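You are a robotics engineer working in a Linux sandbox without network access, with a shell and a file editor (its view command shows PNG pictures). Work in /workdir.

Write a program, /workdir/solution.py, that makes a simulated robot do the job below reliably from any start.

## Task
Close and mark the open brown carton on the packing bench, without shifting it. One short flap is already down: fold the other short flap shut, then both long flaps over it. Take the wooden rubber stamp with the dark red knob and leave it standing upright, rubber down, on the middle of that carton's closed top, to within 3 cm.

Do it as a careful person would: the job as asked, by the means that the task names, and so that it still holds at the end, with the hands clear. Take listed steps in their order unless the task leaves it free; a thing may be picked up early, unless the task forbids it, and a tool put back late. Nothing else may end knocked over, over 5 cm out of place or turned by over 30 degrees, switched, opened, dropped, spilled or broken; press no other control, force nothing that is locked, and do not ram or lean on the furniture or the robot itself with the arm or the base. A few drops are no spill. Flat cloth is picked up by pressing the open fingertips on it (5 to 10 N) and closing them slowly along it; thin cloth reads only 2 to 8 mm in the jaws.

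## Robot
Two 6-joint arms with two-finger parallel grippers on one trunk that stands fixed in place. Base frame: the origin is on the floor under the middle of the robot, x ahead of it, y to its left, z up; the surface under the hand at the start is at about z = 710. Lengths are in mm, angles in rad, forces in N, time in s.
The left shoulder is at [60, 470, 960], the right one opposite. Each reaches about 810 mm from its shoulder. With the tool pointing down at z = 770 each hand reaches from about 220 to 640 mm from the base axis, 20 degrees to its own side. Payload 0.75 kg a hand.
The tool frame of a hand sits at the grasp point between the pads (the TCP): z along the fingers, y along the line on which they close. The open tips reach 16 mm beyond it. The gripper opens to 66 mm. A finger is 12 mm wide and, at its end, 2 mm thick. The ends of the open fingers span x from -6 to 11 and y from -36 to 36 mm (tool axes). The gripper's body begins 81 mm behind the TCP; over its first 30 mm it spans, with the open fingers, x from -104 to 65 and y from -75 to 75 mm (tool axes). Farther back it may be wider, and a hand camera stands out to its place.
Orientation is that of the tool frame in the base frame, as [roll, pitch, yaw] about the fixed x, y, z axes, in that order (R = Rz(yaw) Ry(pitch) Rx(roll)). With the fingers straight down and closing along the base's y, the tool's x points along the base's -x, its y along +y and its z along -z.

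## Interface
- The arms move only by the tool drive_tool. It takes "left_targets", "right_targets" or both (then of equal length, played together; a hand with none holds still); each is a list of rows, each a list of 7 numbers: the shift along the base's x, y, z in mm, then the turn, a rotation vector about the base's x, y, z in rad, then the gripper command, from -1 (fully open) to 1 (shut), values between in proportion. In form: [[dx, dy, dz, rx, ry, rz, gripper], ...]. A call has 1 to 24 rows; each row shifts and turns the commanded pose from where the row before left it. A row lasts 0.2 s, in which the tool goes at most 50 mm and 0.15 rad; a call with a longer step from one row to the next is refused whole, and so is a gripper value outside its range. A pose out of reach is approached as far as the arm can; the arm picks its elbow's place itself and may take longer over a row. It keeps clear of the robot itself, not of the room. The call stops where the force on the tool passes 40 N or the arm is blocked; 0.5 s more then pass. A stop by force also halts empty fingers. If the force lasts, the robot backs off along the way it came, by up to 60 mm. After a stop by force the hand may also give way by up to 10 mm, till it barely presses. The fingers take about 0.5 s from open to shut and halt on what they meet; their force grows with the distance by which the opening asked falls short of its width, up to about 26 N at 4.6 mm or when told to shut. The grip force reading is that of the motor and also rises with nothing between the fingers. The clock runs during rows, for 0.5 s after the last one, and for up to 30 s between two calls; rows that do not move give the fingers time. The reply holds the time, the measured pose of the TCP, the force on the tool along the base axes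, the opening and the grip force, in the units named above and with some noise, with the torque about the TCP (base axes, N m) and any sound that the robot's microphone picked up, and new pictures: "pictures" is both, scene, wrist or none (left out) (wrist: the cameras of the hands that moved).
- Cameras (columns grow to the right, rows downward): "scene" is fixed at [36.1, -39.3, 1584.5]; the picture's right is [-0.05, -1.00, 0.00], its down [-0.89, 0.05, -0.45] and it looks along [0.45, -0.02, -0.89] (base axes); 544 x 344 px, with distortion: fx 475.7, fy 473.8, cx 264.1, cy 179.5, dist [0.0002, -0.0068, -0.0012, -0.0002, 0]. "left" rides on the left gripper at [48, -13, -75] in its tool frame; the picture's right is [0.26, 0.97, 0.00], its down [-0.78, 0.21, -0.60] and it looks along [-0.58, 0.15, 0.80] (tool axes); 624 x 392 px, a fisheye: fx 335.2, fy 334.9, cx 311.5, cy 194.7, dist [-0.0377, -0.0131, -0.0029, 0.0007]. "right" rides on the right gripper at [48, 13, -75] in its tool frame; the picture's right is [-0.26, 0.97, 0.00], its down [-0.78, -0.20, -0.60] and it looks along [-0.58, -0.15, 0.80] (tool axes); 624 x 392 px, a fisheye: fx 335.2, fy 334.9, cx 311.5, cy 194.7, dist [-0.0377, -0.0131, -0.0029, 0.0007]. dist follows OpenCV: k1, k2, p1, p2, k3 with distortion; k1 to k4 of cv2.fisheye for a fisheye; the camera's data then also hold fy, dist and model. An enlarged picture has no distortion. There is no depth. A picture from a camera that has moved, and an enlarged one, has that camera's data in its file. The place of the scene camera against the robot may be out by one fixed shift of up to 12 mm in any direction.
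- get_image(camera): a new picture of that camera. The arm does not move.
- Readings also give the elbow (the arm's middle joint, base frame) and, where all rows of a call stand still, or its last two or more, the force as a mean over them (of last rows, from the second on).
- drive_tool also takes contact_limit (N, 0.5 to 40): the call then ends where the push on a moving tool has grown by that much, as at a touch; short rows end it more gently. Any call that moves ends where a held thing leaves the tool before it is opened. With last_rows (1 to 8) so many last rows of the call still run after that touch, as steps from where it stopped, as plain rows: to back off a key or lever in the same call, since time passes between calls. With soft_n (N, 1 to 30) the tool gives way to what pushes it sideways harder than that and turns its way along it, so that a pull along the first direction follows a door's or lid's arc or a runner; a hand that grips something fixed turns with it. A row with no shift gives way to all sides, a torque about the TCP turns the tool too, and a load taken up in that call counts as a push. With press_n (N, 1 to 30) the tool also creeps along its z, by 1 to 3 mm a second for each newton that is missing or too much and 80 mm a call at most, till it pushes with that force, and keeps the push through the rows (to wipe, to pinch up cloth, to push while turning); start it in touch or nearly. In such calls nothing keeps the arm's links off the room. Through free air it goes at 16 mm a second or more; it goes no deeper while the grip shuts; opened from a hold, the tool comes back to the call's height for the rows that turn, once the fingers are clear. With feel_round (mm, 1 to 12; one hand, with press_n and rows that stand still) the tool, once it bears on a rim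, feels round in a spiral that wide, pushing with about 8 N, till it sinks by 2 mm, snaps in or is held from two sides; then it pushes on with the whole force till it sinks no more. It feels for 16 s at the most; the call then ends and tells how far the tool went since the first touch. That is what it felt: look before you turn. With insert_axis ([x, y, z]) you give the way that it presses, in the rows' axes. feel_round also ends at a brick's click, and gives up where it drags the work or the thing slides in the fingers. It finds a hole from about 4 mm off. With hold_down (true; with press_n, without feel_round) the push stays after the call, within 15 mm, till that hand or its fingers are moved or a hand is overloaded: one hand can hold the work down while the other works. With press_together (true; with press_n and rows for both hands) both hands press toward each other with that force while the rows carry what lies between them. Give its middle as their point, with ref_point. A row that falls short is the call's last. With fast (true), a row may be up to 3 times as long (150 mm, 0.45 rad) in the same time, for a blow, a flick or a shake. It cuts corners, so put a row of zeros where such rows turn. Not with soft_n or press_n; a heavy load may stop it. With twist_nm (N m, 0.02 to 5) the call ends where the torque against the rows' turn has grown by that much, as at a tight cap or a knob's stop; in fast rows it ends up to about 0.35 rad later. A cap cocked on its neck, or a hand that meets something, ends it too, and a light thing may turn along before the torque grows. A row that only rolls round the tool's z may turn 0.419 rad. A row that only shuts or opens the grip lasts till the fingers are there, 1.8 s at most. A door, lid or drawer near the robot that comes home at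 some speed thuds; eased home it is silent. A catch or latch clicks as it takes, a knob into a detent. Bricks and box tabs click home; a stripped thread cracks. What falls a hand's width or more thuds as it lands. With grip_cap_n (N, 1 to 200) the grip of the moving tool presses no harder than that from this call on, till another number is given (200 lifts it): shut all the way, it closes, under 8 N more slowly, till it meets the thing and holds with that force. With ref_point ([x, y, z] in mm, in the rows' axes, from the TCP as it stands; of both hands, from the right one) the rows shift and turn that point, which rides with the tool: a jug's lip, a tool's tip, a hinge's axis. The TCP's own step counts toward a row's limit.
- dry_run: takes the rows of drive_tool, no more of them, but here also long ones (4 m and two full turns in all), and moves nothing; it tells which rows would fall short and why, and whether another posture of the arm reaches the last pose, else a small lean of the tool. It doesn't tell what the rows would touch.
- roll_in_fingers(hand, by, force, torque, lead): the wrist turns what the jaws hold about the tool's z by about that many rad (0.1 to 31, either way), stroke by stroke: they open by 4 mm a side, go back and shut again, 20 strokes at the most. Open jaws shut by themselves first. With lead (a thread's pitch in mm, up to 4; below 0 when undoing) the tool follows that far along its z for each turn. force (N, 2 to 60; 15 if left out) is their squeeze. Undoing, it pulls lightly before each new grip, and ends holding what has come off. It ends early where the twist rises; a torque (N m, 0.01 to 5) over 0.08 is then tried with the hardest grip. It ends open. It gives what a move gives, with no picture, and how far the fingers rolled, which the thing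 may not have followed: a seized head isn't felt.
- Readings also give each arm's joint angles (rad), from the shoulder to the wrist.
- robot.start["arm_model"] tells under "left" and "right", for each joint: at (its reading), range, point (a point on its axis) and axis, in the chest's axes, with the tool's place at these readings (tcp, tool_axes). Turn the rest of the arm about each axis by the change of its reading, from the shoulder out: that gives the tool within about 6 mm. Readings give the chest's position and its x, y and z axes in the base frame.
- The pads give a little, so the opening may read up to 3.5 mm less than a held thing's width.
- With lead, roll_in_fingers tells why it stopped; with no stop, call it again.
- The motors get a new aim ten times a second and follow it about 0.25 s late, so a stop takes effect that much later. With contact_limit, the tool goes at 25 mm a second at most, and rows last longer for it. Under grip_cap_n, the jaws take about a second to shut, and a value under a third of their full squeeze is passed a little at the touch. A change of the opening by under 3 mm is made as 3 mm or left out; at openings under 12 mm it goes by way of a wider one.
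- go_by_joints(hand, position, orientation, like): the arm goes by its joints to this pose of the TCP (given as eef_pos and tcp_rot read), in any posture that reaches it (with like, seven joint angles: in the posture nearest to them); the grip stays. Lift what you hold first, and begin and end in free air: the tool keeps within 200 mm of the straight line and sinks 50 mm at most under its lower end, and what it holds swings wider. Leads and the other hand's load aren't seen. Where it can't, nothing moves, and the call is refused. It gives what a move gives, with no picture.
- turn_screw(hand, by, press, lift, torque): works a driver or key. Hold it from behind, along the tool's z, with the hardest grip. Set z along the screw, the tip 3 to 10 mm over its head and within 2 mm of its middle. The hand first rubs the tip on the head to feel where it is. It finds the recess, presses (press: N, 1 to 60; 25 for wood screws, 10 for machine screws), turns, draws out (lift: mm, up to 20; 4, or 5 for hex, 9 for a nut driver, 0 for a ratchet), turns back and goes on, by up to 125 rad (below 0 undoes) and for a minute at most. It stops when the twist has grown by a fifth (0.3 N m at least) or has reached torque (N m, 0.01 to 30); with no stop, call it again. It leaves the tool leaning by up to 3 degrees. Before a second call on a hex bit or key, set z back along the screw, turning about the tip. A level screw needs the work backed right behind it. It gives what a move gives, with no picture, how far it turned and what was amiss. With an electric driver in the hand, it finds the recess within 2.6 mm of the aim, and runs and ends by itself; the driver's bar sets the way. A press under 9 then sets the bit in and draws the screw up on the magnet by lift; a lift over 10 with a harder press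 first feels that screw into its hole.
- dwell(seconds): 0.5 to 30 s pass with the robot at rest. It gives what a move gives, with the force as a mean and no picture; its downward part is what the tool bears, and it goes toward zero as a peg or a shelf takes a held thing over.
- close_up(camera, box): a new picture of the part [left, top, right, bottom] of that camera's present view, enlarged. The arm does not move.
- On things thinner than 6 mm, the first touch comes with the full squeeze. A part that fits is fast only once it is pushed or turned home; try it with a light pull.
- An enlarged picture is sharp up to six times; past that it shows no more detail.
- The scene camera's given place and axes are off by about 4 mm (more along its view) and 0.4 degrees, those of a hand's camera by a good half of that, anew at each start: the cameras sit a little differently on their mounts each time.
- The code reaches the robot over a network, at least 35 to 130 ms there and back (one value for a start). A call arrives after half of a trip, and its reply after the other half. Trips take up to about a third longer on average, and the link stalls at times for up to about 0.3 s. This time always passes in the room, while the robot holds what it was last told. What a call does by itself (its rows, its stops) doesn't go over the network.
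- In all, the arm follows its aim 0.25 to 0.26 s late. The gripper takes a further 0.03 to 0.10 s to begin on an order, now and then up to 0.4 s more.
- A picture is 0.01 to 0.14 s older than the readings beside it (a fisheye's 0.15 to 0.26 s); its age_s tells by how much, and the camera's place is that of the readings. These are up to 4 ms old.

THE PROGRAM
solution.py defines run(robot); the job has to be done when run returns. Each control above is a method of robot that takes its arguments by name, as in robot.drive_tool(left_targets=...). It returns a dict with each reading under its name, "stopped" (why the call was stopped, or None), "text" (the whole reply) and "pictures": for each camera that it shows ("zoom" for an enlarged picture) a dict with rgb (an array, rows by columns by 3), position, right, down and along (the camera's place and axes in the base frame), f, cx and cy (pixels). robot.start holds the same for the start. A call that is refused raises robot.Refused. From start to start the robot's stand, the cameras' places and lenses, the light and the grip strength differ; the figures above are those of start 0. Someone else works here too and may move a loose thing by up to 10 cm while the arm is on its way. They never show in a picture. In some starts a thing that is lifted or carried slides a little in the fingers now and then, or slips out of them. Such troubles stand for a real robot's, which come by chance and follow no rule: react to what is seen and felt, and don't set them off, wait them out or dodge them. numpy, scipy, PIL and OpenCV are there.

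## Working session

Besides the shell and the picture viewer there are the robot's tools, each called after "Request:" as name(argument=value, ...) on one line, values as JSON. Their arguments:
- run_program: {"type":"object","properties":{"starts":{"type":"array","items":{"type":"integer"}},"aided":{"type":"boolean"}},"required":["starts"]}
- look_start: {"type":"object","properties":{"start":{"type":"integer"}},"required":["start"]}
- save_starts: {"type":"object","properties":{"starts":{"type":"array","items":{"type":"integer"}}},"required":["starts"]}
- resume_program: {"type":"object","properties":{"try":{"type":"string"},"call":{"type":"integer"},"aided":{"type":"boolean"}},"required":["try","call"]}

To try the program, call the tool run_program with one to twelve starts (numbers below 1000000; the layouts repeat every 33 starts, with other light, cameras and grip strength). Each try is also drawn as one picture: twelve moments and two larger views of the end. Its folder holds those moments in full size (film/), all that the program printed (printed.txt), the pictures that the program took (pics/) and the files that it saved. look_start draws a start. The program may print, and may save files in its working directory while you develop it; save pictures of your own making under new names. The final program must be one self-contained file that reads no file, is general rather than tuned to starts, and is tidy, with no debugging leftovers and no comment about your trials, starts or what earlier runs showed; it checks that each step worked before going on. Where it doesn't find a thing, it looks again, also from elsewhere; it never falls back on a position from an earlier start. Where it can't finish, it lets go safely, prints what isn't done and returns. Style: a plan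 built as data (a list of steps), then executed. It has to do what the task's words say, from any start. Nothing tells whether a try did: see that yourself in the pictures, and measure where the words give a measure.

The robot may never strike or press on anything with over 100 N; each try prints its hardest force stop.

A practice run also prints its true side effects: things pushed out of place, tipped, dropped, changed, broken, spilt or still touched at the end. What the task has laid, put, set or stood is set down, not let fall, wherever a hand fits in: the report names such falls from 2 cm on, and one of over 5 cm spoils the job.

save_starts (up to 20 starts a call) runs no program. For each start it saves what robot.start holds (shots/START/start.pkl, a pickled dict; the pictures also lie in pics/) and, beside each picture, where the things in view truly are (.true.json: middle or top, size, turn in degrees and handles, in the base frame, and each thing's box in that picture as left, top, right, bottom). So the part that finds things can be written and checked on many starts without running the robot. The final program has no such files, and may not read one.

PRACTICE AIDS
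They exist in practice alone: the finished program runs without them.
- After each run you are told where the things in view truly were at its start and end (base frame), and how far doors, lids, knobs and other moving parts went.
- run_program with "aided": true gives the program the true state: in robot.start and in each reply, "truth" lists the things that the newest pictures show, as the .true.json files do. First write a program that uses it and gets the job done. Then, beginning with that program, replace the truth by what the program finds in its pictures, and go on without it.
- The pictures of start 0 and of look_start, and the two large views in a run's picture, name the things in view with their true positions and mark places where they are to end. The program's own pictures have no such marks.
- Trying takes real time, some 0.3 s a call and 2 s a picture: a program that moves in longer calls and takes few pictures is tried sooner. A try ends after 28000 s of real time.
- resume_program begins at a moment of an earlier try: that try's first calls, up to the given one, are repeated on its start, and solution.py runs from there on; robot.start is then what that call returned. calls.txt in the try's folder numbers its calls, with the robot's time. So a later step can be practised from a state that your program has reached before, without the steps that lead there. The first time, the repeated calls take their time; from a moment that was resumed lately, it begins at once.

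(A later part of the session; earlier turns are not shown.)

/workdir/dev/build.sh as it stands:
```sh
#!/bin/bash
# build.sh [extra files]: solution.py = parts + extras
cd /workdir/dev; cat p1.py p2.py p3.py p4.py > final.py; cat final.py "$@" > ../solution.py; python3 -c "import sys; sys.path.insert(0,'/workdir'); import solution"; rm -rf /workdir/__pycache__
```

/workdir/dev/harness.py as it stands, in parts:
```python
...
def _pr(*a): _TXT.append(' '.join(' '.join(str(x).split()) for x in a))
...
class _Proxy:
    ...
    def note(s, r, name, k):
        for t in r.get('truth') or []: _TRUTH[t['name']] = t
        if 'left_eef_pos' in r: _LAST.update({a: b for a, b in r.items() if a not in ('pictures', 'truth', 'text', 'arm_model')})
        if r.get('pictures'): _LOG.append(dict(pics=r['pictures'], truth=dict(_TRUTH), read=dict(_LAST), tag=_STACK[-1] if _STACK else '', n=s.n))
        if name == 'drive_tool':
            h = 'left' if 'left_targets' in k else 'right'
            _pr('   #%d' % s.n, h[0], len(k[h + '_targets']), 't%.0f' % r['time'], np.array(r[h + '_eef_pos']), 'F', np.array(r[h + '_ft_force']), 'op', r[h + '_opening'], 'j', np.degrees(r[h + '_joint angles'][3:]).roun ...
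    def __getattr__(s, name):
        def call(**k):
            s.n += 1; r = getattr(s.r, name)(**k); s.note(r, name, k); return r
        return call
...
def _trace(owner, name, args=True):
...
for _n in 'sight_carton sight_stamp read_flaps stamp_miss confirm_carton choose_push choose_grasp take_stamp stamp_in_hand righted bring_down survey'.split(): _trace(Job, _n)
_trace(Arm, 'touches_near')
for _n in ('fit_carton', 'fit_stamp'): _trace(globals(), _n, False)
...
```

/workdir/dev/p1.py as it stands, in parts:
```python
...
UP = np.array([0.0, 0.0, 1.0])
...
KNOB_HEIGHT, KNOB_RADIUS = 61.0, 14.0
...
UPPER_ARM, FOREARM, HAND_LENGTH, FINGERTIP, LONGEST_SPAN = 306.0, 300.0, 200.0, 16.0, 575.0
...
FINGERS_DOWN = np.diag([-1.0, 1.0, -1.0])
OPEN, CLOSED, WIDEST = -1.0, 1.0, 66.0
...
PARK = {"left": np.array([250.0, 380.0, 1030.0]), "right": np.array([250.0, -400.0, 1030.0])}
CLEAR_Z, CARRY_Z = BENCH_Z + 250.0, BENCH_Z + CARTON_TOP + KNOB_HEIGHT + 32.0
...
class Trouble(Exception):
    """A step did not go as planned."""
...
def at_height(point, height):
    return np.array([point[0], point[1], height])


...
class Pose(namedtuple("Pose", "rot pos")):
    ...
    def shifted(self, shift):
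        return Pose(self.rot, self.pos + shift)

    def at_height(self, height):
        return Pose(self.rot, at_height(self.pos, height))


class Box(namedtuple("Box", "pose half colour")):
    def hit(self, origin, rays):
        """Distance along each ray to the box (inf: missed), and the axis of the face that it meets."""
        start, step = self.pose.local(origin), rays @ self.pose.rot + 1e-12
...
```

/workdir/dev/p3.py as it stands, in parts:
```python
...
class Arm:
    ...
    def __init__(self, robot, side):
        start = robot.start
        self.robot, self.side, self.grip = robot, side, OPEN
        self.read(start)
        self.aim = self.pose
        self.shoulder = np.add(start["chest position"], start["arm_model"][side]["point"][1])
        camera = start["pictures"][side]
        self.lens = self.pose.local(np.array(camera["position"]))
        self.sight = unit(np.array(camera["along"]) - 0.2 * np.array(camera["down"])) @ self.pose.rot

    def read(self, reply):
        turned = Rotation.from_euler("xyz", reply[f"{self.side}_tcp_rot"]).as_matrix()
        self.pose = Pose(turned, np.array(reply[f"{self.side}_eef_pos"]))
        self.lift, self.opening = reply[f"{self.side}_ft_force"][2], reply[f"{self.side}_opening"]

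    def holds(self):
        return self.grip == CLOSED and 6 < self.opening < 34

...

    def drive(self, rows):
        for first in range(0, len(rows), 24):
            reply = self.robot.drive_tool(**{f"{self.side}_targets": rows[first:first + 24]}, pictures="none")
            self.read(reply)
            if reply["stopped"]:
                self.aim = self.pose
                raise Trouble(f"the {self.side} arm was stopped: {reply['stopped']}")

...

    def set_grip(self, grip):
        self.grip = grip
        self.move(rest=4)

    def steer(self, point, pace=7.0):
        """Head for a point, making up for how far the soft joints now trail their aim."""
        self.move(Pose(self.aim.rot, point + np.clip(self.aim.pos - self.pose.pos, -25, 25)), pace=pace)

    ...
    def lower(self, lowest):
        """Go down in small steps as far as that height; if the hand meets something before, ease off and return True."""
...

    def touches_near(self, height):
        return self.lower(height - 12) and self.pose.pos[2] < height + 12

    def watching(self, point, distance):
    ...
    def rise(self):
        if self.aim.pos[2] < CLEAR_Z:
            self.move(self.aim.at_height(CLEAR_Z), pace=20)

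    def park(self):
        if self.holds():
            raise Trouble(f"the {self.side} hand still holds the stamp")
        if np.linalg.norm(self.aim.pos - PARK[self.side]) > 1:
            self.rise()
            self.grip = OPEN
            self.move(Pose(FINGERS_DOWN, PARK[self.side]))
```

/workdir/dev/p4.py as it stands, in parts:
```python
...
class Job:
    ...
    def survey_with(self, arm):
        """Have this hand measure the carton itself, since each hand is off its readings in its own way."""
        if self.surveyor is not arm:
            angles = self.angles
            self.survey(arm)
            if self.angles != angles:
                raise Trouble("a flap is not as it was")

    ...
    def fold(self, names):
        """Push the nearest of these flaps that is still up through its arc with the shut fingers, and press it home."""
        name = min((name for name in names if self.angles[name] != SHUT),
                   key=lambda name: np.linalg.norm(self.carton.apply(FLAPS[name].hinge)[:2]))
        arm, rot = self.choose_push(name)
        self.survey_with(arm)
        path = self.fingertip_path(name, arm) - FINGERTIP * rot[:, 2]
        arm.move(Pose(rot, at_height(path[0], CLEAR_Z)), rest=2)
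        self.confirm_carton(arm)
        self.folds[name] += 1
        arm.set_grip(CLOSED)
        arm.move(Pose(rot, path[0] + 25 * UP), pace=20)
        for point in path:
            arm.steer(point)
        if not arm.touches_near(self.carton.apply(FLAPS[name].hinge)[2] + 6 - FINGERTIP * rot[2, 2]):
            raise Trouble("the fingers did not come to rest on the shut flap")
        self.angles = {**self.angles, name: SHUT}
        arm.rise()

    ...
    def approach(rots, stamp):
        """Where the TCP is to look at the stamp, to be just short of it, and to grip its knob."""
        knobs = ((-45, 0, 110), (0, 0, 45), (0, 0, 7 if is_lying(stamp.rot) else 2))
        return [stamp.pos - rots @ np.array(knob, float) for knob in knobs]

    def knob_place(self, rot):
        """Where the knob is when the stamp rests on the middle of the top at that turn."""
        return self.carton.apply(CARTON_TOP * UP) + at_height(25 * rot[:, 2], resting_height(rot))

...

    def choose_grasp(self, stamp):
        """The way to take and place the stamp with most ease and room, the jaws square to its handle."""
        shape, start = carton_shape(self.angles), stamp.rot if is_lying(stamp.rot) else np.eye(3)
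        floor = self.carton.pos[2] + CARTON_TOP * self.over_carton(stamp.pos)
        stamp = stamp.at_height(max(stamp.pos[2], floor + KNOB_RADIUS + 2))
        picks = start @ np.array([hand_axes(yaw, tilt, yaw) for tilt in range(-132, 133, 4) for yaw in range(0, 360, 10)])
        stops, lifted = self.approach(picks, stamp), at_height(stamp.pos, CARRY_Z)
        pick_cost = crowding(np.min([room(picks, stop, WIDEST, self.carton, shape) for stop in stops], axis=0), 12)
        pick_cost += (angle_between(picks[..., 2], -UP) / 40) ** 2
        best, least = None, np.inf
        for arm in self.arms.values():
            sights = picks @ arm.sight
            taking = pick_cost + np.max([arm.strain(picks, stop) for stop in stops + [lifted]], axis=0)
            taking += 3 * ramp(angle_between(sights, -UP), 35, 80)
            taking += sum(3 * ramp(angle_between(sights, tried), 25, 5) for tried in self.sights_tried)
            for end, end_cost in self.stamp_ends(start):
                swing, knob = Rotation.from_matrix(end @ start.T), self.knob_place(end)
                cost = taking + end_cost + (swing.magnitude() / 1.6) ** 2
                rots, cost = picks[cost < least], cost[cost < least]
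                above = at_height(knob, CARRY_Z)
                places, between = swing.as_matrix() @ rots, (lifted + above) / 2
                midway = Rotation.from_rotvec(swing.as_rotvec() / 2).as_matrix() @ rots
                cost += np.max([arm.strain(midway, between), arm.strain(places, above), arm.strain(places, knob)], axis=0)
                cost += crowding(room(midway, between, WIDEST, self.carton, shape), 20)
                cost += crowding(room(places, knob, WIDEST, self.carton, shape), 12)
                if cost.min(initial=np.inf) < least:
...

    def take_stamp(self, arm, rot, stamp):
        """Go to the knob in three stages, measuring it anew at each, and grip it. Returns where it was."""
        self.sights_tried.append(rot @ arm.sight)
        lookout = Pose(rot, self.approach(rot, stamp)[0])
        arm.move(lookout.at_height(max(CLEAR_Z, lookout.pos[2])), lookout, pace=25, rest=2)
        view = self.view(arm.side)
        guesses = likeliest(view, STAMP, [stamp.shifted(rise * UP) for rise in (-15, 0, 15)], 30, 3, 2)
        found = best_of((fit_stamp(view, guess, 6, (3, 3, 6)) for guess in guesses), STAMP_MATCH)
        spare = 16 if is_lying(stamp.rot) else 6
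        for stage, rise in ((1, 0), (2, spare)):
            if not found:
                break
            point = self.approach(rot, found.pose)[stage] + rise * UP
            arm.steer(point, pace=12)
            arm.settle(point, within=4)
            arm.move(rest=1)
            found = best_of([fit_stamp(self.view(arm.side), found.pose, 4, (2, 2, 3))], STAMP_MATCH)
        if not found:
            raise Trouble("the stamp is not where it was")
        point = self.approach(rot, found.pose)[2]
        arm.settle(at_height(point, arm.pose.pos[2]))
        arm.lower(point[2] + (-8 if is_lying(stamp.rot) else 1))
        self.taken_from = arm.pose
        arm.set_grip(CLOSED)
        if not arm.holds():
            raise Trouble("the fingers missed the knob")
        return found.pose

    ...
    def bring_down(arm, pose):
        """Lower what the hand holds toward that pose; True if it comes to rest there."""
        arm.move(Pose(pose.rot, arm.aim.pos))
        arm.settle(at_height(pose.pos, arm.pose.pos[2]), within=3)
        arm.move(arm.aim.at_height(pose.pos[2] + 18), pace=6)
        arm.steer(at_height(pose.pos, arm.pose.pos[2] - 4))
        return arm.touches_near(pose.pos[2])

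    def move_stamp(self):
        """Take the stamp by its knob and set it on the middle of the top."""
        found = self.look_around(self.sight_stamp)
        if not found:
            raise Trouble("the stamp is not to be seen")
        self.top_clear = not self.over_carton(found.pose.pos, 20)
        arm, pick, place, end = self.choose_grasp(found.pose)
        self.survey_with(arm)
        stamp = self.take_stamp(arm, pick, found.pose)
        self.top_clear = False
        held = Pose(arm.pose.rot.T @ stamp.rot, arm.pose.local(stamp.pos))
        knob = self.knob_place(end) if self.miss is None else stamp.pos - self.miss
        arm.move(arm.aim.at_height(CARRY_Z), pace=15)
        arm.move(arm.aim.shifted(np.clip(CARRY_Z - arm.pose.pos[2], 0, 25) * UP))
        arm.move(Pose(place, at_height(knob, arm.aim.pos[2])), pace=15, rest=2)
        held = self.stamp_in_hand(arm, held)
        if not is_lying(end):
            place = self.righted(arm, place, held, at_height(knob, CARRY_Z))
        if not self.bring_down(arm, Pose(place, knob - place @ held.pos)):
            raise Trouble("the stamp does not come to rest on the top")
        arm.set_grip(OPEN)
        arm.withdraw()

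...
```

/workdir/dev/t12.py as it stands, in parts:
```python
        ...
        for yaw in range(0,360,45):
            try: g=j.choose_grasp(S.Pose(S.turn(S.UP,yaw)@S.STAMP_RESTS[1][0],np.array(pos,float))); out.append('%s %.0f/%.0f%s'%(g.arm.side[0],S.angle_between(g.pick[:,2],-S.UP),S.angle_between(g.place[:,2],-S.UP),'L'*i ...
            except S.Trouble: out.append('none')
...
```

View /workdir/start0/pics/000_scene.png

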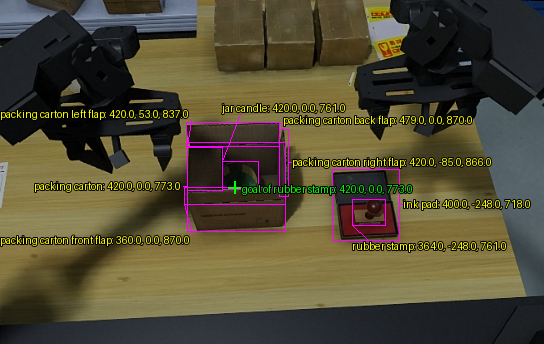

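```bash
cd /workdir/runs; head -5 010_start100/calls.txt | cut -c1-250; grep -l "out of reach" */calls.txt */printed.txt 2>/dev/null | head; cd /workdir; python3 dev/summ.py 010 | cut -c1-260; python3 dev/summ.py 011 | cut -c1-420
```

```text
1 2.0 s drive_tool
2 4.5 s drive_tool
3 4.5 s get_image
4 5.1 s close_up
5 8.8 s drive_tool
012_start122/printed.txt
100 C ['420.0, 101.0'] t178 Fmax 23 [('right', '-40', '56')] ['+2/9N', '+0/7N', '+3/6N', '-3/8N'] err [13. -5.] z881 tilt 0 miss [' [14.9 -6.1 0. ]'] []
103 C ['420.0, 100.0'] t252 Fmax 24 [('right', '130', '48'), ('right', '130', '48'), ('right', '130', '48')] ['+2/6N', '+0/10N', '+0/9N', '+1/9N'] err [-5.  8.] z881 tilt 0 miss [' [-4. 6.8 0. ]'] ['take_stamp TROUBLE the stamp is not where it was', 'take_stam
106 C ['420.0, 100.0'] t207 Fmax 21 [('right', '130', '48'), ('right', '-40', '56')] ['+3/9N', '+5/6N', '+4/8N', '+2/9N'] err [ 2. -4.] z881 tilt 0 miss [' [ 2.9 -4.4 0. ]'] ['take_stamp TROUBLE the stamp is not where it was']
109 C ['420.0, 100.0'] t222 Fmax 25 [('right', '130', '48'), ('right', '130', '48')] ['+6/7N', '-3/10N', '-1/8N', '-1/9N'] err [ 6. -4.] z881 tilt 0 miss [' [ 7.3 -5. 0. ]'] ['take_stamp TROUBLE the stamp is not where it was']
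112 C ['420.0, 100.0'] t186 Fmax 23 [('right', '-40', '56')] ['+1/7N', '+1/5N', '+2/8N', '-5/8N'] err [1. 8.] z881 tilt 0 miss [' [0.1 6.5 0. ]'] []
113 C ['420.0, 49.0'] t194 Fmax 23 [('right', '-30', '48')] ['+0/7N', '-2/10N', '-1/8N', '-3/8N'] err [8. 1.] z881 tilt 0 miss [' [ 8. -0.2 0. ]'] []
115 C ['420.0, 100.0'] t189 Fmax 31 [('right', '140', '48')] ['+4/8N', '-1/7N', '-1/8N', '-1/9N'] err [0. 9.] z881 tilt 0 miss [' [ 1.6 10.2 0. ]'] []
116 C ['421.0, 50.0'] t181 Fmax 26 [('right', '-30', '44')] ['+4/9N', '-2/12N', '+4/8N', '-6/10N'] err [10. 10.] z881 tilt 0 miss [' [11.9 9.5 0. ]'] []
120 C ['421.0, 100.0'] t234 Fmax 23 [('right', '-40', '56'), ('right', '72', '10')] ['+7/10N', '+2/12N', '+0/10N', '-0/10N'] err [-12.   7.] z881 tilt 0 miss [' [-10.5 6.3 0. ]'] []
121 C ['420.0, 50.0'] t237 Fmax 26 [('right', '-30', '48'), ('right', '130', '48')] ['+3/10N', '+0/13N', '+2/11N', '-2/10N'] err [-6. 11.] z881 tilt 0 miss [' [-6.6 11. 0. ]'] []
122 C ['420.0, 100.0'] t382 Fmax 32 [('right', '-50', '56'), ('right', '172', '36'), ('right', '-2', '17'), ('right', '175', '17'), ('right', '175', '37'), ('right', '-5', '18')] ['+3/10N', '-4/14N', '-1/12N'] err [ -86. -323.] z728 tilt 100 miss [' None'] ['take_stamp TROUBLE the fingers missed the knob', 'take_stamp TROUBLE the stamp is not where it was', 'take_stamp TROUBLE the fingers missed the knob']
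123 C ['420.0, 49.0'] t222 Fmax 28 [('right', '-30', '52'), ('right', '130', '48')] ['+1/8N', '+4/11N', '+3/12N', '-2/8N'] err [  3. -14.] z881 tilt 0 miss [' [ 3.3 -15. 0. ]'] []
124 C ['420.0, 55.0'] t437 Fmax 28 [('right', '-30', '48'), ('right', '76', '18'), ('right', '-106', '35'), ('right', '-157', '38'), ('right', '22', '26'), ('right', '-153', '36')] ['+2/9N', '+1/14N', '+6/10N', '+23/6N', '-1/11N'] err [ -80. -169.] z728 tilt 99 miss [' None'] ['take_stamp TROUBLE the fingers missed the knob', 'take_stamp TROUBLE the fingers missed the knob', 'take_stamp TROUBLE the fingers missed the
125 C ['420.0, 50.0'] t305 Fmax 22 [('right', '-30', '48'), ('right', '180', '38'), ('right', '0', '22'), ('right', '179', '25'), ('right', '1', '22'), ('right', '180', '26')] ['+4/10N', '+2/12N', '+1/11N'] err [-110. -256.] z731 tilt 106 miss [' None'] ['take_stamp TROUBLE the fingers missed the knob', 'survey TROUBLE the right hand does not see the carton', 'survey TROUBLE the right hand does not see the carton']
126 C ['420.0, 50.0'] t243 Fmax 24 [('right', '-30', '44')] ['+3/10N', '+1/10N', '+6/13N'] err [  12. -110.] z724 tilt 88 miss [' None'] ['choose_grasp TROUBLE no hand can take the stamp where it is', 'choose_grasp TROUBLE no hand can take the stamp where it is', 'choose_grasp TROUBLE no hand can take the stamp where it is']
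127 C ['421.0, 50.0'] t233 Fmax 26 [('right', '-30', '44'), ('right', '-54', '42')] ['-0/9N', '+2/11N', '+7/12N', '+5/10N'] err [10. -2.] z881 tilt 0 miss [' [12.5 -3.2 0. ]'] []
```

```bash
cd /workdir/dev; cp p3.py p3_old.py; cp p4.py p4_old.py; python3 - <<'E'
p=open('p3.py').read()
p=p.replace('''        self.aim = self.pose
        self.shoulder =''','''        self.aim, self.posture = self.pose, list(start[f"{side}_joint angles"])
        self.shoulder =''')
old=p[p.index('    def drive(self, rows):'):p.index('    def set_grip')]
new='''    def row(self, start, end):
        spin = Rotation.from_matrix(end.rot @ start.rot.T).as_rotvec()
        return np.concatenate([end.pos - start.pos, spin])

    def reaches(self, *poses):
        """Whether the arm can go through the poses from where it is."""
        rows = [[*self.row(start, end).tolist(), self.grip] for start, end in zip((self.aim, *poses), poses)]
        return "fall short" not in self.robot.dry_run(**{f"{self.side}_targets": rows})["text"]

    def drive(self, rows):
        for first in range(0, len(rows), 24):
            reply = self.robot.drive_tool(**{f"{self.side}_targets": rows[first:first + 24]}, pictures="none")
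            self.read(reply)
            if reply["stopped"] or "out of reach" in reply["text"]:
                self.aim = self.pose
                raise Trouble(f"the {self.side} arm was stopped: {reply['stopped'] or 'out of reach'}")

    def move(self, *poses, pace=35.0, rest=0):
        """Go through the poses in straight lines, pace mm a row, then stand still for some rows."""
        rows = []
        for pose in poses:
            whole = self.row(self.aim, pose)
            count = int(max(np.linalg.norm(whole[:3]) / pace, np.linalg.norm(whole[3:]) / 0.12)) + 1
            rows += [[*(whole / count).tolist(), self.grip]] * count
            self.aim = pose
        self.drive(rows + [[0.0] * 6 + [self.grip]] * rest)

'''
p=p.replace(old,new)
p=p.replace('''    def row(self, start, end):
        spin = Rotation.from_matrix(end.rot @ start.rot.T).as_rotvec()
        return np.concatenate([end.pos - start.pos, spin])

''','').replace('self.row(start, end)','start.way_to(end)').replace('self.row(self.aim, pose)','self.aim.way_to(pose)')
old=p[p.index('    def park(self):'):]
new='''    def park(self):
        if self.holds():
            raise Trouble(f"the {self.side} hand still holds the stamp")
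        home = Pose(FINGERS_DOWN, PARK[self.side])
        if np.linalg.norm(self.aim.pos - home.pos) > 1:
            self.rise()
            self.grip = OPEN
            if not self.reaches(home):
                self.move(self.aim.at_height(home.pos[2]))
                self.read(self.robot.go_by_joints(hand=self.side, position=home.pos.tolist(),
                                                  orientation=[np.pi, 0.0, np.pi], like=self.posture))
                self.aim = home
            self.move(home)


'''
p=p.replace(old,new)
open('p3.py','w').write(p)

p=open('p1.py').read()
p=p.replace('''        return Pose(self.rot, at_height(self.pos, height))
''','''        return Pose(self.rot, at_height(self.pos, height))

    def way_to(self, other):
        """The shift and the rotation vector that lead to another pose."""
        return np.concatenate([other.pos - self.pos, Rotation.from_matrix(other.rot @ self.rot.T).as_rotvec()])
''')
open('p1.py','w').write(p)
E
tail -c 300 p2.py | cat -A | tail -4; tail -c 100 p1.py | cat -A | tail -3; grep -n "^$" -c p3.py
```

```text
                misfit[index] += np.minimum(1 - card + np.abs(tone - np.median(tone)) / 1.2, 1).sum()$
    return misfit * pitch ** 2 / (flap.width * flap.length)$
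$
$
side * (opening / 2 + y), z] for x in (x0, x1) for y in (y0, y1)] for z, x0, x1, y0, y1 in rows])$
$
$
27
```

```bash
cd /workdir/dev; python3 - <<'E'
p=open('p3.py').read()
p=p.replace('''    def touches_near(self, height):
        return self.lower(height - 12) and self.pose.pos[2] < height + 12
''','''    def touches_near(self, height, leeway):
        return self.lower(height - leeway) and self.pose.pos[2] < height + leeway
''')
open('p3.py','w').write(p)
p=open('p4.py').read()
p=p.replace('''+ 6 - FINGERTIP * rot[2, 2]):''','''+ 6 - FINGERTIP * rot[2, 2], 12):''')
p=p.replace('''        arm.move(arm.aim.at_height(pose.pos[2] + 18), pace=6)
        arm.steer(at_height(pose.pos, arm.pose.pos[2] - 4))
        return arm.touches_near(pose.pos[2])''','''        arm.move(arm.aim.at_height(pose.pos[2] + 24), pace=6)
        arm.steer(at_height(pose.pos, arm.pose.pos[2] - 4))
        return arm.touches_near(pose.pos[2], 30)''')
p=p.replace('''    def choose_grasp(self, stamp):
        """The way to take and place the stamp with most ease and room, the jaws square to its handle."""''','''    def choose_grasp(self, stamp, barred):
        """The way to take and place the stamp with most ease and room, the jaws square to its handle; none like the barred."""''')
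p=p.replace('''for tried in self.sights_tried)
''','''for tried in self.sights_tried)
            for grasp in (grasp for grasp in barred if grasp.arm is arm):
                taking[Rotation.from_matrix(picks @ grasp.pick.T).magnitude() < np.radians(25)] = np.inf
''')
p=p.replace('''    def take_stamp(self, arm, rot, stamp):''','''    def reachable_grasp(self, stamp):
        """The best grasp whose whole way the arm can follow, with the carton measured by that hand."""
        barred = []
        while len(barred) < 12:
            arm, pick, place, end = grasp = self.choose_grasp(stamp, barred)
            self.survey_with(arm)
            lookout, _, grip = (Pose(pick, stop) for stop in self.approach(pick, stamp))
            goal = Pose(place, self.knob_place(end))
            if arm.reaches(lookout.no_lower_than(CLEAR_Z), lookout, grip.shifted(-15 * UP), grip.at_height(CARRY_Z),
                           goal.at_height(CARRY_Z), goal):
                return grasp
            barred.append(grasp)
        raise Trouble("the stamp is out of reach")

    def take_stamp(self, arm, rot, stamp):''')
p=p.replace("lookout.at_height(max(CLEAR_Z, lookout.pos[2]))","lookout.no_lower_than(CLEAR_Z)")
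p=p.replace('''        arm, pick, place, end = self.choose_grasp(found.pose)
        self.survey_with(arm)
''','''        arm, pick, place, end = self.reachable_grasp(found.pose)
''')
open('p4.py','w').write(p)
p=open('p1.py').read()
p=p.replace('''    def way_to(self''','''    def no_lower_than(self, height):
        return self.at_height(max(height, self.pos[2]))

    def way_to(self''')
open('p1.py','w').write(p)
p=open('p4.py').read()
p=p.replace("stamp = stamp.at_height(max(stamp.pos[2], floor + KNOB_RADIUS + 2))","stamp = stamp.no_lower_than(floor + KNOB_RADIUS + 2)")
open('p4.py','w').write(p)
p=open('harness.py').read()
p=p.replace("_trace(Arm, 'touches_near')","_trace(Arm, 'touches_near'); _trace(Arm, 'reaches', False)")
p=p.replace("""*[l for l in r['text'].split('\\n') if 'hear' in l])""","""*[l for l in r['text'].split('\\n') if 'hear' in l or 'out of reach' in l])
        if name == 'dry_run' and 'short' in r['text']: _pr('dry', r['text'][:200])
        if name == 'go_by_joints': _pr('go_by_joints')""")
open('harness.py','w').write(p)
E
sed -i 's/j.choose_grasp(\(S.Pose(np.eye(3),p)\))/j.choose_grasp(\1,[])/; s/np.array(pos,float)))/np.array(pos,float)),[])/' t12.py
./build.sh harness.py; python3 t12.py | head -20
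```

```text
0 short a right R(yaw 91 tilt 15 lean 60) 490 514 0.6s
0 long a right R(yaw 29 tilt 15 lean 60) 506 521 0.5s
0 long b right R(yaw 126 tilt 35 lean 75) 559 483 0.4s
right R(yaw -30 tilt 40 lean 150) R(yaw -90 tilt 40 lean 90) 445 513 2.2s
right R(yaw -30 tilt 40 lean 150) R(yaw -90 tilt 40 lean 90) 429 513 2.2s
right R(yaw -30 tilt 40 lean 150) R(yaw -90 tilt 40 lean 90) 460 513 2.2s
50 short a right R(yaw 92 tilt 20 lean 60) 505 533 0.6s
50 long a left R(yaw -30 tilt 5 lean -60) 504 520 0.5s
50 long b left R(yaw -124 tilt 30 lean -75) 545 465 0.4s
right R(yaw -30 tilt 48 lean 150) R(yaw -100 tilt 48 lean 80) 478 513 2.7s
right R(yaw -30 tilt 48 lean 150) R(yaw -100 tilt 48 lean 80) 462 513 3.0s
right R(yaw -40 tilt 48 lean 140) R(yaw -100 tilt 48 lean 80) 471 513 2.5s
100 short a right R(yaw 92 tilt 30 lean 75) 512 544 0.6s
100 long a left R(yaw -30 tilt 0 lean 0) 484 502 0.5s
100 long b left R(yaw -123 tilt 25 lean -75) 534 450 0.4s
right R(yaw -40 tilt 56 lean 140) R(yaw -100 tilt 56 lean 80) 486 532 3.2s
right R(yaw -40 tilt 56 lean 140) R(yaw -100 tilt 56 lean 80) 470 532 3.3s
right R(yaw -50 tilt 56 lean 130) R(yaw -100 tilt 56 lean 80) 475 532 2.7s
```

Request:
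run_program(starts=[130,131,132,133,134,135,136,137,138,139], aided=true)

```text
start 130: the program ran to its end; ended at 187 s after 169 calls; force stops 0; side effects: none; picture: runs/013_start130/film.png
truly, at the start (base frame, mm): packing carton right flap middle [420.0, -35.0, 866.0], turned to 5.0 degrees (shut -90.0, open 60.0); packing carton back flap middle [479.0, 50.0, 870.0], turned to 4.0 degrees (shut -90.0, open 60.0); packing carton front flap middle [360.0, 50.0, 870.0], turned to 6.0 degrees (shut -90.0, open 60.0); rubber stamp middle [364.0, -198.0, 761.0], turned -90.0 degrees; packing carton middle [420.0, 50.0, 773.0], turned -90.0 degrees; packing carton left flap middle [420.0, 103.0, 837.0], turned to -90.0 degrees (shut -90.0, open 60.0); ink pad middle [400.0, -198.0, 718.0], turned -90.0 degrees; jar candle middle [420.0, 50.0, 761.0], turned -90.0 degrees; paper strip middle [715.0, -217.0, 711.0], its own corners [[695.0, -212.0, 710.0], [732.0, -227.0, 710.0], [735.0, -222.0, 710.0], [698.0, -207.0, 710.0]], 100% lying open
truly, at the end (base frame, mm): packing carton right flap middle [420.0, -3.0, 837.0], turned to -90.0 degrees (shut -90.0, open 60.0); packing carton back flap middle [449.0, 51.0, 842.0], turned to -90.0 degrees (shut -90.0, open 60.0); packing carton front flap middle [391.0, 50.0, 842.0], turned to -90.0 degrees (shut -90.0, open 60.0); rubber stamp middle [430.0, 52.0, 881.0], turned -157.0 degrees; packing carton middle [420.0, 51.0, 773.0], turned -90.0 degrees; packing carton left flap middle [420.0, 104.0, 837.0], turned to -90.0 degrees (shut -90.0, open 60.0); ink pad middle [400.0, -198.0, 718.0], turned -90.0 degrees
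truly, parts that move: packing carton right flap turns from -90 (shut) to 60 (open) degrees: 5 at the start, -90 to 5 on the way, -90 at the end; packing carton back flap turns from -90 (shut) to 60 (open) degrees: 4 at the start, -90 to 4.1 on the way, -90 at the end; packing carton front flap turns from -90 (shut) to 60 (open) degrees: 6 at the start, -90 to 6 on the way, -90 at the end; packing carton left flap turns from -90 (shut) to 60 (open) degrees: -90 at the start, -90 to -90 on the way, -90 at the end
The carton is shut, and the stamp stands 12 mm from the middle of its top.

start 131: the program ran to its end; ended at 189 s after 171 calls; force stops 0; side effects: none; picture: runs/013_start131/film.png
truly, at the start (base frame, mm): packing carton right flap middle [420.0, -34.0, 866.0], turned to 5.0 degrees (shut -90.0, open 60.0); packing carton back flap middle [479.0, 50.0, 870.0], turned to 4.0 degrees (shut -90.0, open 60.0); packing carton front flap middle [360.0, 50.0, 870.0], turned to 6.0 degrees (shut -90.0, open 60.0); rubber stamp middle [364.0, -198.0, 761.0], turned -90.0 degrees; packing carton middle [420.0, 50.0, 773.0], turned -90.0 degrees; packing carton left flap middle [420.0, 103.0, 837.0], turned to -90.0 degrees (shut -90.0, open 60.0); ink pad middle [400.0, -198.0, 718.0], turned -90.0 degrees; jar candle middle [420.0, 50.0, 761.0], turned -90.0 degrees
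truly, at the end (base frame, mm): packing carton right flap middle [421.0, -3.0, 837.0], turned to -90.0 degrees (shut -90.0, open 60.0); packing carton back flap middle [449.0, 50.0, 842.0], turned to -90.0 degrees (shut -90.0, open 60.0); packing carton front flap middle [391.0, 50.0, 842.0], turned to -90.0 degrees (shut -90.0, open 60.0); rubber stamp middle [432.0, 54.0, 881.0], turned -163.0 degrees; packing carton middle [420.0, 50.0, 773.0], turned -90.0 degrees; packing carton left flap middle [420.0, 104.0, 837.0], turned to -90.0 degrees (shut -90.0, open 60.0); ink pad middle [400.0, -198.0, 718.0], turned -90.0 degrees
truly, parts that move: packing carton right flap turns from -90 (shut) to 60 (open) degrees: 5 at the start, -90 to 5 on the way, -90 at the end; packing carton back flap turns from -90 (shut) to 60 (open) degrees: 4 at the start, -90 to 4.1 on the way, -90 at the end; packing carton front flap turns from -90 (shut) to 60 (open) degrees: 6 at the start, -90 to 6.1 on the way, -90 at the end; packing carton left flap turns from -90 (shut) to 60 (open) degrees: -90 at the start, -90 to -90 on the way, -90 at the end; sheet end turns from -120 (shut) to 120 (open) degrees: 0 at the start, 0 to 0 on the way, 0 at the end
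The carton is shut, and the stamp stands 11 mm from the middle of its top.

start 132: the program ran to its end; ended at 158 s after 144 calls; force stops 0; side effects: none; picture: runs/013_start132/film.png
truly, at the start (base frame, mm): packing carton right flap middle [420.0, -84.0, 866.0], turned to 5.0 degrees (shut -90.0, open 60.0); packing carton back flap middle [479.0, 0.0, 870.0], turned to 4.0 degrees (shut -90.0, open 60.0); packing carton front flap middle [360.0, 0.0, 870.0], turned to 6.0 degrees (shut -90.0, open 60.0); rubber stamp middle [364.0, -248.0, 761.0], turned -90.0 degrees; packing carton middle [420.0, 0.0, 773.0], turned -90.0 degrees; packing carton left flap middle [420.0, 53.0, 837.0], turned to -90.0 degrees (shut -90.0, open 60.0); jar candle middle [420.0, 0.0, 761.0], turned -90.0 degrees; ink pad middle [400.0, -248.0, 718.0], turned -90.0 degrees
truly, at the end (base frame, mm): packing carton right flap middle [421.0, -52.0, 837.0], turned to -90.0 degrees (shut -90.0, open 60.0); packing carton back flap middle [450.0, 1.0, 842.0], turned to -90.0 degrees (shut -90.0, open 60.0); packing carton front flap middle [392.0, 1.0, 842.0], turned to -90.0 degrees (shut -90.0, open 60.0); rubber stamp middle [436.0, -1.0, 881.0], turned -136.0 degrees; packing carton middle [421.0, 1.0, 773.0], turned -90.0 degrees; ink pad middle [400.0, -248.0, 718.0], turned -90.0 degrees; packing carton left flap middle [421.0, 55.0, 837.0], turned to -90.0 degrees (shut -90.0, open 60.0); dispatch card middle [480.0, 550.0, 710.0], turned -87.0 degrees
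truly, parts that move: packing carton right flap turns from -90 (shut) to 60 (open) degrees: 5 at the start, -90 to 5 on the way, -90 at the end; packing carton back flap turns from -90 (shut) to 60 (open) degrees: 4 at the start, -90 to 4.1 on the way, -90 at the end; packing carton front flap turns from -90 (shut) to 60 (open) degrees: 6 at the start, -90 to 6 on the way, -90 at the end; packing carton left flap turns from -90 (shut) to 60 (open) degrees: -90 at the start, -90 to -90 on the way, -90 at the end
The carton is shut, and the stamp stands 16 mm from the middle of its top.

start 133: the program ran to its end; ended at 198 s after 167 calls; force stops 0; side effects: none; picture: runs/013_start133/film.png
truly, at the start (base frame, mm): packing carton right flap middle [420.0, 15.0, 866.0], turned to 5.0 degrees (shut -90.0, open 60.0); packing carton back flap middle [479.0, 100.0, 870.0], turned to 4.0 degrees (shut -90.0, open 60.0); packing carton front flap middle [360.0, 100.0, 870.0], turned to 6.0 degrees (shut -90.0, open 60.0); rubber stamp middle [364.0, -148.0, 761.0], turned -90.0 degrees; packing carton middle [420.0, 100.0, 773.0], turned -90.0 degrees; packing carton left flap middle [420.0, 153.0, 837.0], turned to -90.0 degrees (shut -90.0, open 60.0); ink pad middle [400.0, -148.0, 718.0], turned -90.0 degrees; jar candle middle [420.0, 100.0, 761.0], turned -90.0 degrees
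truly, at the end (base frame, mm): packing carton right flap middle [420.0, 47.0, 837.0], turned to -90.0 degrees (shut -90.0, open 60.0); packing carton back flap middle [449.0, 100.0, 842.0], turned to -90.0 degrees (shut -90.0, open 60.0); packing carton front flap middle [391.0, 100.0, 842.0], turned to -90.0 degrees (shut -90.0, open 60.0); rubber stamp middle [437.0, 96.0, 881.0], turned -150.0 degrees; packing carton middle [420.0, 100.0, 773.0], turned -90.0 degrees; packing carton left flap middle [420.0, 154.0, 837.0], turned to -90.0 degrees (shut -90.0, open 60.0); ink pad middle [400.0, -148.0, 718.0], turned -90.0 degrees; jar candle middle [420.0, 100.0, 761.0], turned -90.0 degrees
truly, parts that move: packing carton right flap turns from -90 (shut) to 60 (open) degrees: 5 at the start, -90 to 5 on the way, -90 at the end; packing carton back flap turns from -90 (shut) to 60 (open) degrees: 4 at the start, -90 to 4.1 on the way, -90 at the end; packing carton front flap turns from -90 (shut) to 60 (open) degrees: 6 at the start, -90 to 6 on the way, -90 at the end; packing carton left flap turns from -90 (shut) to 60 (open) degrees: -90 at the start, -90 to -90 on the way, -90 at the end; sheet end turns from -120 (shut) to 120 (open) degrees: 0 at the start, 0 to 0 on the way, 0 at the end
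The carton is shut, and the stamp stands 19 mm from the middle of its top.

start 134: the program ran to its end; ended at 383 s after 336 calls; force stops 0; side effects: none; picture: runs/013_start134/film.png
truly, at the start (base frame, mm): packing carton right flap middle [420.0, -34.0, 866.0], turned to 5.0 degrees (shut -90.0, open 60.0); packing carton back flap middle [479.0, 50.0, 870.0], turned to 4.0 degrees (shut -90.0, open 60.0); packing carton front flap middle [360.0, 50.0, 870.0], turned to 6.0 degrees (shut -90.0, open 60.0); rubber stamp middle [364.0, -198.0, 761.0], turned -90.0 degrees; packing carton middle [420.0, 50.0, 773.0], turned -90.0 degrees; packing carton left flap middle [420.0, 103.0, 837.0], turned to -90.0 degrees (shut -90.0, open 60.0); ink pad middle [400.0, -198.0, 718.0], turned -90.0 degrees; jar candle middle [420.0, 50.0, 761.0], turned -90.0 degrees
truly, at the end (base frame, mm): packing carton right flap middle [421.0, -3.0, 837.0], turned to -90.0 degrees (shut -90.0, open 60.0); packing carton back flap middle [449.0, 50.0, 842.0], turned to -90.0 degrees (shut -90.0, open 60.0); packing carton front flap middle [391.0, 50.0, 842.0], turned to -90.0 degrees (shut -90.0, open 60.0); rubber stamp middle [420.0, 49.0, 881.0], turned -112.0 degrees; packing carton middle [420.0, 50.0, 773.0], turned -90.0 degrees; packing carton left flap middle [420.0, 104.0, 837.0], turned to -90.0 degrees (shut -90.0, open 60.0); ink pad middle [400.0, -198.0, 718.0], turned -90.0 degrees
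truly, parts that move: packing carton right flap turns from -90 (shut) to 60 (open) degrees: 5 at the start, -90 to 5 on the way, -90 at the end; packing carton back flap turns from -90 (shut) to 60 (open) degrees: 4 at the start, -90 to 4.1 on the way, -90 at the end; packing carton front flap turns from -90 (shut) to 60 (open) degrees: 6 at the start, -90 to 6 on the way, -90 at the end; packing carton left flap turns from -90 (shut) to 60 (open) degrees: -90 at the start, -90 to -90 on the way, -90 at the end; sheet end turns from -120 (shut) to 120 (open) degrees: 0 at the start, 0 to 0 on the way, 0 at the end
Setback: the right arm was stopped: out of reach
Setback: the stamp does not come to rest on the top
The carton is shut, and the stamp stands 3 mm from the middle of its top.

start 135: the program ran to its end; ended at 181 s after 156 calls; force stops 0; side effects: none; picture: runs/013_start135/film.png
truly, at the start (base frame, mm): packing carton right flap middle [420.0, -85.0, 866.0], turned to 5.0 degrees (shut -90.0, open 60.0); packing carton back flap middle [479.0, 0.0, 870.0], turned to 4.0 degrees (shut -90.0, open 60.0); packing carton front flap middle [360.0, 0.0, 870.0], turned to 6.0 degrees (shut -90.0, open 60.0); rubber stamp middle [364.0, -248.0, 761.0], turned -90.0 degrees; packing carton middle [420.0, 0.0, 773.0], turned -90.0 degrees; packing carton left flap middle [420.0, 53.0, 837.0], turned to -90.0 degrees (shut -90.0, open 60.0); jar candle middle [420.0, 0.0, 761.0], turned -90.0 degrees; ink pad middle [400.0, -248.0, 718.0], turned -90.0 degrees
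truly, at the end (base frame, mm): packing carton right flap middle [421.0, -54.0, 837.0], turned to -90.0 degrees (shut -90.0, open 60.0); packing carton back flap middle [450.0, -1.0, 842.0], turned to -90.0 degrees (shut -90.0, open 60.0); packing carton front flap middle [392.0, -1.0, 842.0], turned to -90.0 degrees (shut -90.0, open 60.0); rubber stamp middle [426.0, 2.0, 881.0], turned -151.0 degrees; packing carton middle [421.0, -1.0, 773.0], turned -90.0 degrees; ink pad middle [400.0, -248.0, 718.0], turned -90.0 degrees; packing carton left flap middle [421.0, 53.0, 837.0], turned to -90.0 degrees (shut -90.0, open 60.0); dispatch card middle [480.0, 550.0, 710.0], turned -87.0 degrees
truly, parts that move: packing carton right flap turns from -90 (shut) to 60 (open) degrees: 5 at the start, -90 to 5 on the way, -90 at the end; packing carton back flap turns from -90 (shut) to 60 (open) degrees: 4 at the start, -90 to 4.1 on the way, -90 at the end; packing carton front flap turns from -90 (shut) to 60 (open) degrees: 6 at the start, -90 to 6 on the way, -90 at the end; packing carton left flap turns from -90 (shut) to 60 (open) degrees: -90 at the start, -90 to -90 on the way, -90 at the end
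The carton is shut, and the stamp stands 7 mm from the middle of its top.

start 136: the program ran to its end; ended at 194 s after 175 calls; force stops 0; side effects: none; picture: runs/013_start136/film.png
truly, at the start (base frame, mm): packing carton right flap middle [420.0, 15.0, 866.0], turned to 5.0 degrees (shut -90.0, open 60.0); packing carton back flap middle [479.0, 100.0, 870.0], turned to 4.0 degrees (shut -90.0, open 60.0); packing carton front flap middle [360.0, 100.0, 870.0], turned to 6.0 degrees (shut -90.0, open 60.0); rubber stamp middle [364.0, -148.0, 761.0], turned -90.0 degrees; packing carton middle [420.0, 100.0, 773.0], turned -90.0 degrees; packing carton left flap middle [420.0, 153.0, 837.0], turned to -90.0 degrees (shut -90.0, open 60.0); ink pad middle [400.0, -148.0, 718.0], turned -90.0 degrees; jar candle middle [420.0, 100.0, 761.0], turned -90.0 degrees
truly, at the end (base frame, mm): packing carton right flap middle [420.0, 46.0, 837.0], turned to -90.0 degrees (shut -90.0, open 60.0); packing carton back flap middle [449.0, 100.0, 842.0], turned to -90.0 degrees (shut -90.0, open 60.0); packing carton front flap middle [391.0, 100.0, 842.0], turned to -90.0 degrees (shut -90.0, open 60.0); rubber stamp middle [412.0, 114.0, 881.0], turned -152.0 degrees; packing carton middle [420.0, 100.0, 773.0], turned -90.0 degrees; packing carton left flap middle [420.0, 153.0, 837.0], turned to -90.0 degrees (shut -90.0, open 60.0); ink pad middle [400.0, -148.0, 718.0], turned -90.0 degrees; jar candle middle [420.0, 100.0, 761.0], turned -90.0 degrees
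truly, parts that move: packing carton right flap turns from -90 (shut) to 60 (open) degrees: 5 at the start, -90 to 5 on the way, -90 at the end; packing carton back flap turns from -90 (shut) to 60 (open) degrees: 4 at the start, -90 to 4.1 on the way, -90 at the end; packing carton front flap turns from -90 (shut) to 60 (open) degrees: 6 at the start, -90 to 6 on the way, -90 at the end; packing carton left flap turns from -90 (shut) to 60 (open) degrees: -90 at the start, -90 to -90 on the way, -90 at the end; sheet end turns from -120 (shut) to 120 (open) degrees: 0 at the start, 0 to 0 on the way, 0 at the end
The carton is shut, and the stamp stands 15 mm from the middle of its top.

start 137: the program ran to its end; ended at 192 s after 163 calls; force stops 0; side effects: none; picture: runs/013_start137/film.png
truly, at the start (base frame, mm): packing carton right flap middle [420.0, -35.0, 866.0], turned to 5.0 degrees (shut -90.0, open 60.0); packing carton back flap middle [479.0, 50.0, 870.0], turned to 4.0 degrees (shut -90.0, open 60.0); packing carton front flap middle [360.0, 50.0, 870.0], turned to 6.0 degrees (shut -90.0, open 60.0); rubber stamp middle [364.0, -198.0, 761.0], turned -90.0 degrees; packing carton middle [420.0, 50.0, 773.0], turned -90.0 degrees; packing carton left flap middle [420.0, 103.0, 837.0], turned to -90.0 degrees (shut -90.0, open 60.0); jar candle middle [420.0, 50.0, 761.0], turned -90.0 degrees; ink pad middle [400.0, -198.0, 718.0], turned -90.0 degrees
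truly, at the end (base frame, mm): packing carton right flap middle [420.0, -3.0, 837.0], turned to -90.0 degrees (shut -90.0, open 60.0); packing carton back flap middle [449.0, 50.0, 842.0], turned to -90.0 degrees (shut -90.0, open 60.0); packing carton front flap middle [391.0, 50.0, 842.0], turned to -90.0 degrees (shut -90.0, open 60.0); rubber stamp middle [413.0, 58.0, 881.0], turned -162.0 degrees; packing carton middle [420.0, 50.0, 773.0], turned -90.0 degrees; packing carton left flap middle [420.0, 104.0, 837.0], turned to -90.0 degrees (shut -90.0, open 60.0); ink pad middle [400.0, -198.0, 718.0], turned -90.0 degrees
truly, parts that move: packing carton right flap turns from -90 (shut) to 60 (open) degrees: 5 at the start, -90 to 5 on the way, -90 at the end; packing carton back flap turns from -90 (shut) to 60 (open) degrees: 4 at the start, -90 to 4.1 on the way, -90 at the end; packing carton front flap turns from -90 (shut) to 60 (open) degrees: 6 at the start, -90 to 6 on the way, -90 at the end; packing carton left flap turns from -90 (shut) to 60 (open) degrees: -90 at the start, -90 to -90 on the way, -90 at the end
The carton is shut, and the stamp stands 10 mm from the middle of its top.

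start 138: the program ran to its end; ended at 172 s after 156 calls; force stops 0; side effects: none; picture: runs/013_start138/film.png
truly, at the start (base frame, mm): packing carton right flap middle [420.0, -84.0, 866.0], turned to 5.0 degrees (shut -90.0, open 60.0); packing carton back flap middle [479.0, 0.0, 870.0], turned to 4.0 degrees (shut -90.0, open 60.0); packing carton front flap middle [360.0, 0.0, 870.0], turned to 6.0 degrees (shut -90.0, open 60.0); rubber stamp middle [364.0, -248.0, 761.0], turned -90.0 degrees; packing carton middle [420.0, 0.0, 773.0], turned -90.0 degrees; packing carton left flap middle [420.0, 53.0, 837.0], turned to -90.0 degrees (shut -90.0, open 60.0); jar candle middle [420.0, 0.0, 761.0], turned -90.0 degrees; ink pad middle [400.0, -248.0, 718.0], turned -90.0 degrees
truly, at the end (base frame, mm): packing carton right flap middle [420.0, -53.0, 837.0], turned to -90.0 degrees (shut -90.0, open 60.0); packing carton back flap middle [449.0, 1.0, 842.0], turned to -90.0 degrees (shut -90.0, open 60.0); packing carton front flap middle [391.0, 1.0, 842.0], turned to -90.0 degrees (shut -90.0, open 60.0); rubber stamp middle [425.0, 3.0, 881.0], turned -150.0 degrees; packing carton middle [420.0, 1.0, 773.0], turned -90.0 degrees; ink pad middle [400.0, -248.0, 718.0], turned -90.0 degrees; packing carton left flap middle [420.0, 54.0, 837.0], turned to -90.0 degrees (shut -90.0, open 60.0); dispatch card middle [480.0, 550.0, 710.0], turned -87.0 degrees
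truly, parts that move: packing carton right flap turns from -90 (shut) to 60 (open) degrees: 5 at the start, -90 to 5 on the way, -90 at the end; packing carton back flap turns from -90 (shut) to 60 (open) degrees: 4 at the start, -90 to 4.1 on the way, -90 at the end; packing carton front flap turns from -90 (shut) to 60 (open) degrees: 6 at the start, -90 to 6 on the way, -90 at the end; packing carton left flap turns from -90 (shut) to 60 (open) degrees: -90 at the start, -90 to -90 on the way, -90 at the end
The carton is shut, and the stamp stands 6 mm from the middle of its top.

start 139: the program ran to its end; ended at 185 s after 166 calls; force stops 0; side effects: none; picture: runs/013_start139/film.png
truly, at the start (base frame, mm): packing carton right flap middle [420.0, 15.0, 866.0], turned to 5.0 degrees (shut -90.0, open 60.0); packing carton back flap middle [479.0, 100.0, 870.0], turned to 4.0 degrees (shut -90.0, open 60.0); packing carton front flap middle [360.0, 100.0, 870.0], turned to 6.0 degrees (shut -90.0, open 60.0); rubber stamp middle [364.0, -148.0, 761.0], turned -90.0 degrees; packing carton middle [420.0, 100.0, 773.0], turned -90.0 degrees; packing carton left flap middle [420.0, 153.0, 837.0], turned to -90.0 degrees (shut -90.0, open 60.0); ink pad middle [400.0, -148.0, 718.0], turned -90.0 degrees; jar candle middle [420.0, 100.0, 761.0], turned -90.0 degrees
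truly, at the end (base frame, mm): packing carton right flap middle [422.0, 44.0, 837.0], turned to -90.0 degrees (shut -90.0, open 60.0); packing carton back flap middle [451.0, 98.0, 842.0], turned to -90.0 degrees (shut -90.0, open 60.0); packing carton front flap middle [393.0, 98.0, 842.0], turned to -90.0 degrees (shut -90.0, open 60.0); rubber stamp middle [421.0, 101.0, 881.0], turned -161.0 degrees; packing carton middle [422.0, 98.0, 773.0], turned -90.0 degrees; packing carton left flap middle [422.0, 151.0, 837.0], turned to -90.0 degrees (shut -90.0, open 60.0); ink pad middle [400.0, -148.0, 718.0], turned -90.0 degrees; jar candle middle [422.0, 98.0, 761.0], turned -90.0 degrees
truly, parts that move: packing carton right flap turns from -90 (shut) to 60 (open) degrees: 5 at the start, -90 to 5 on the way, -90 at the end; packing carton back flap turns from -90 (shut) to 60 (open) degrees: 4 at the start, -90 to 4.1 on the way, -90 at the end; packing carton front flap turns from -90 (shut) to 60 (open) degrees: 6 at the start, -90 to 6 on the way, -90 at the end; packing carton left flap turns from -90 (shut) to 60 (open) degrees: -90 at the start, -90 to -90 on the way, -90 at the end
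The carton is shut, and the stamp stands 4 mm from the middle of its top.
```

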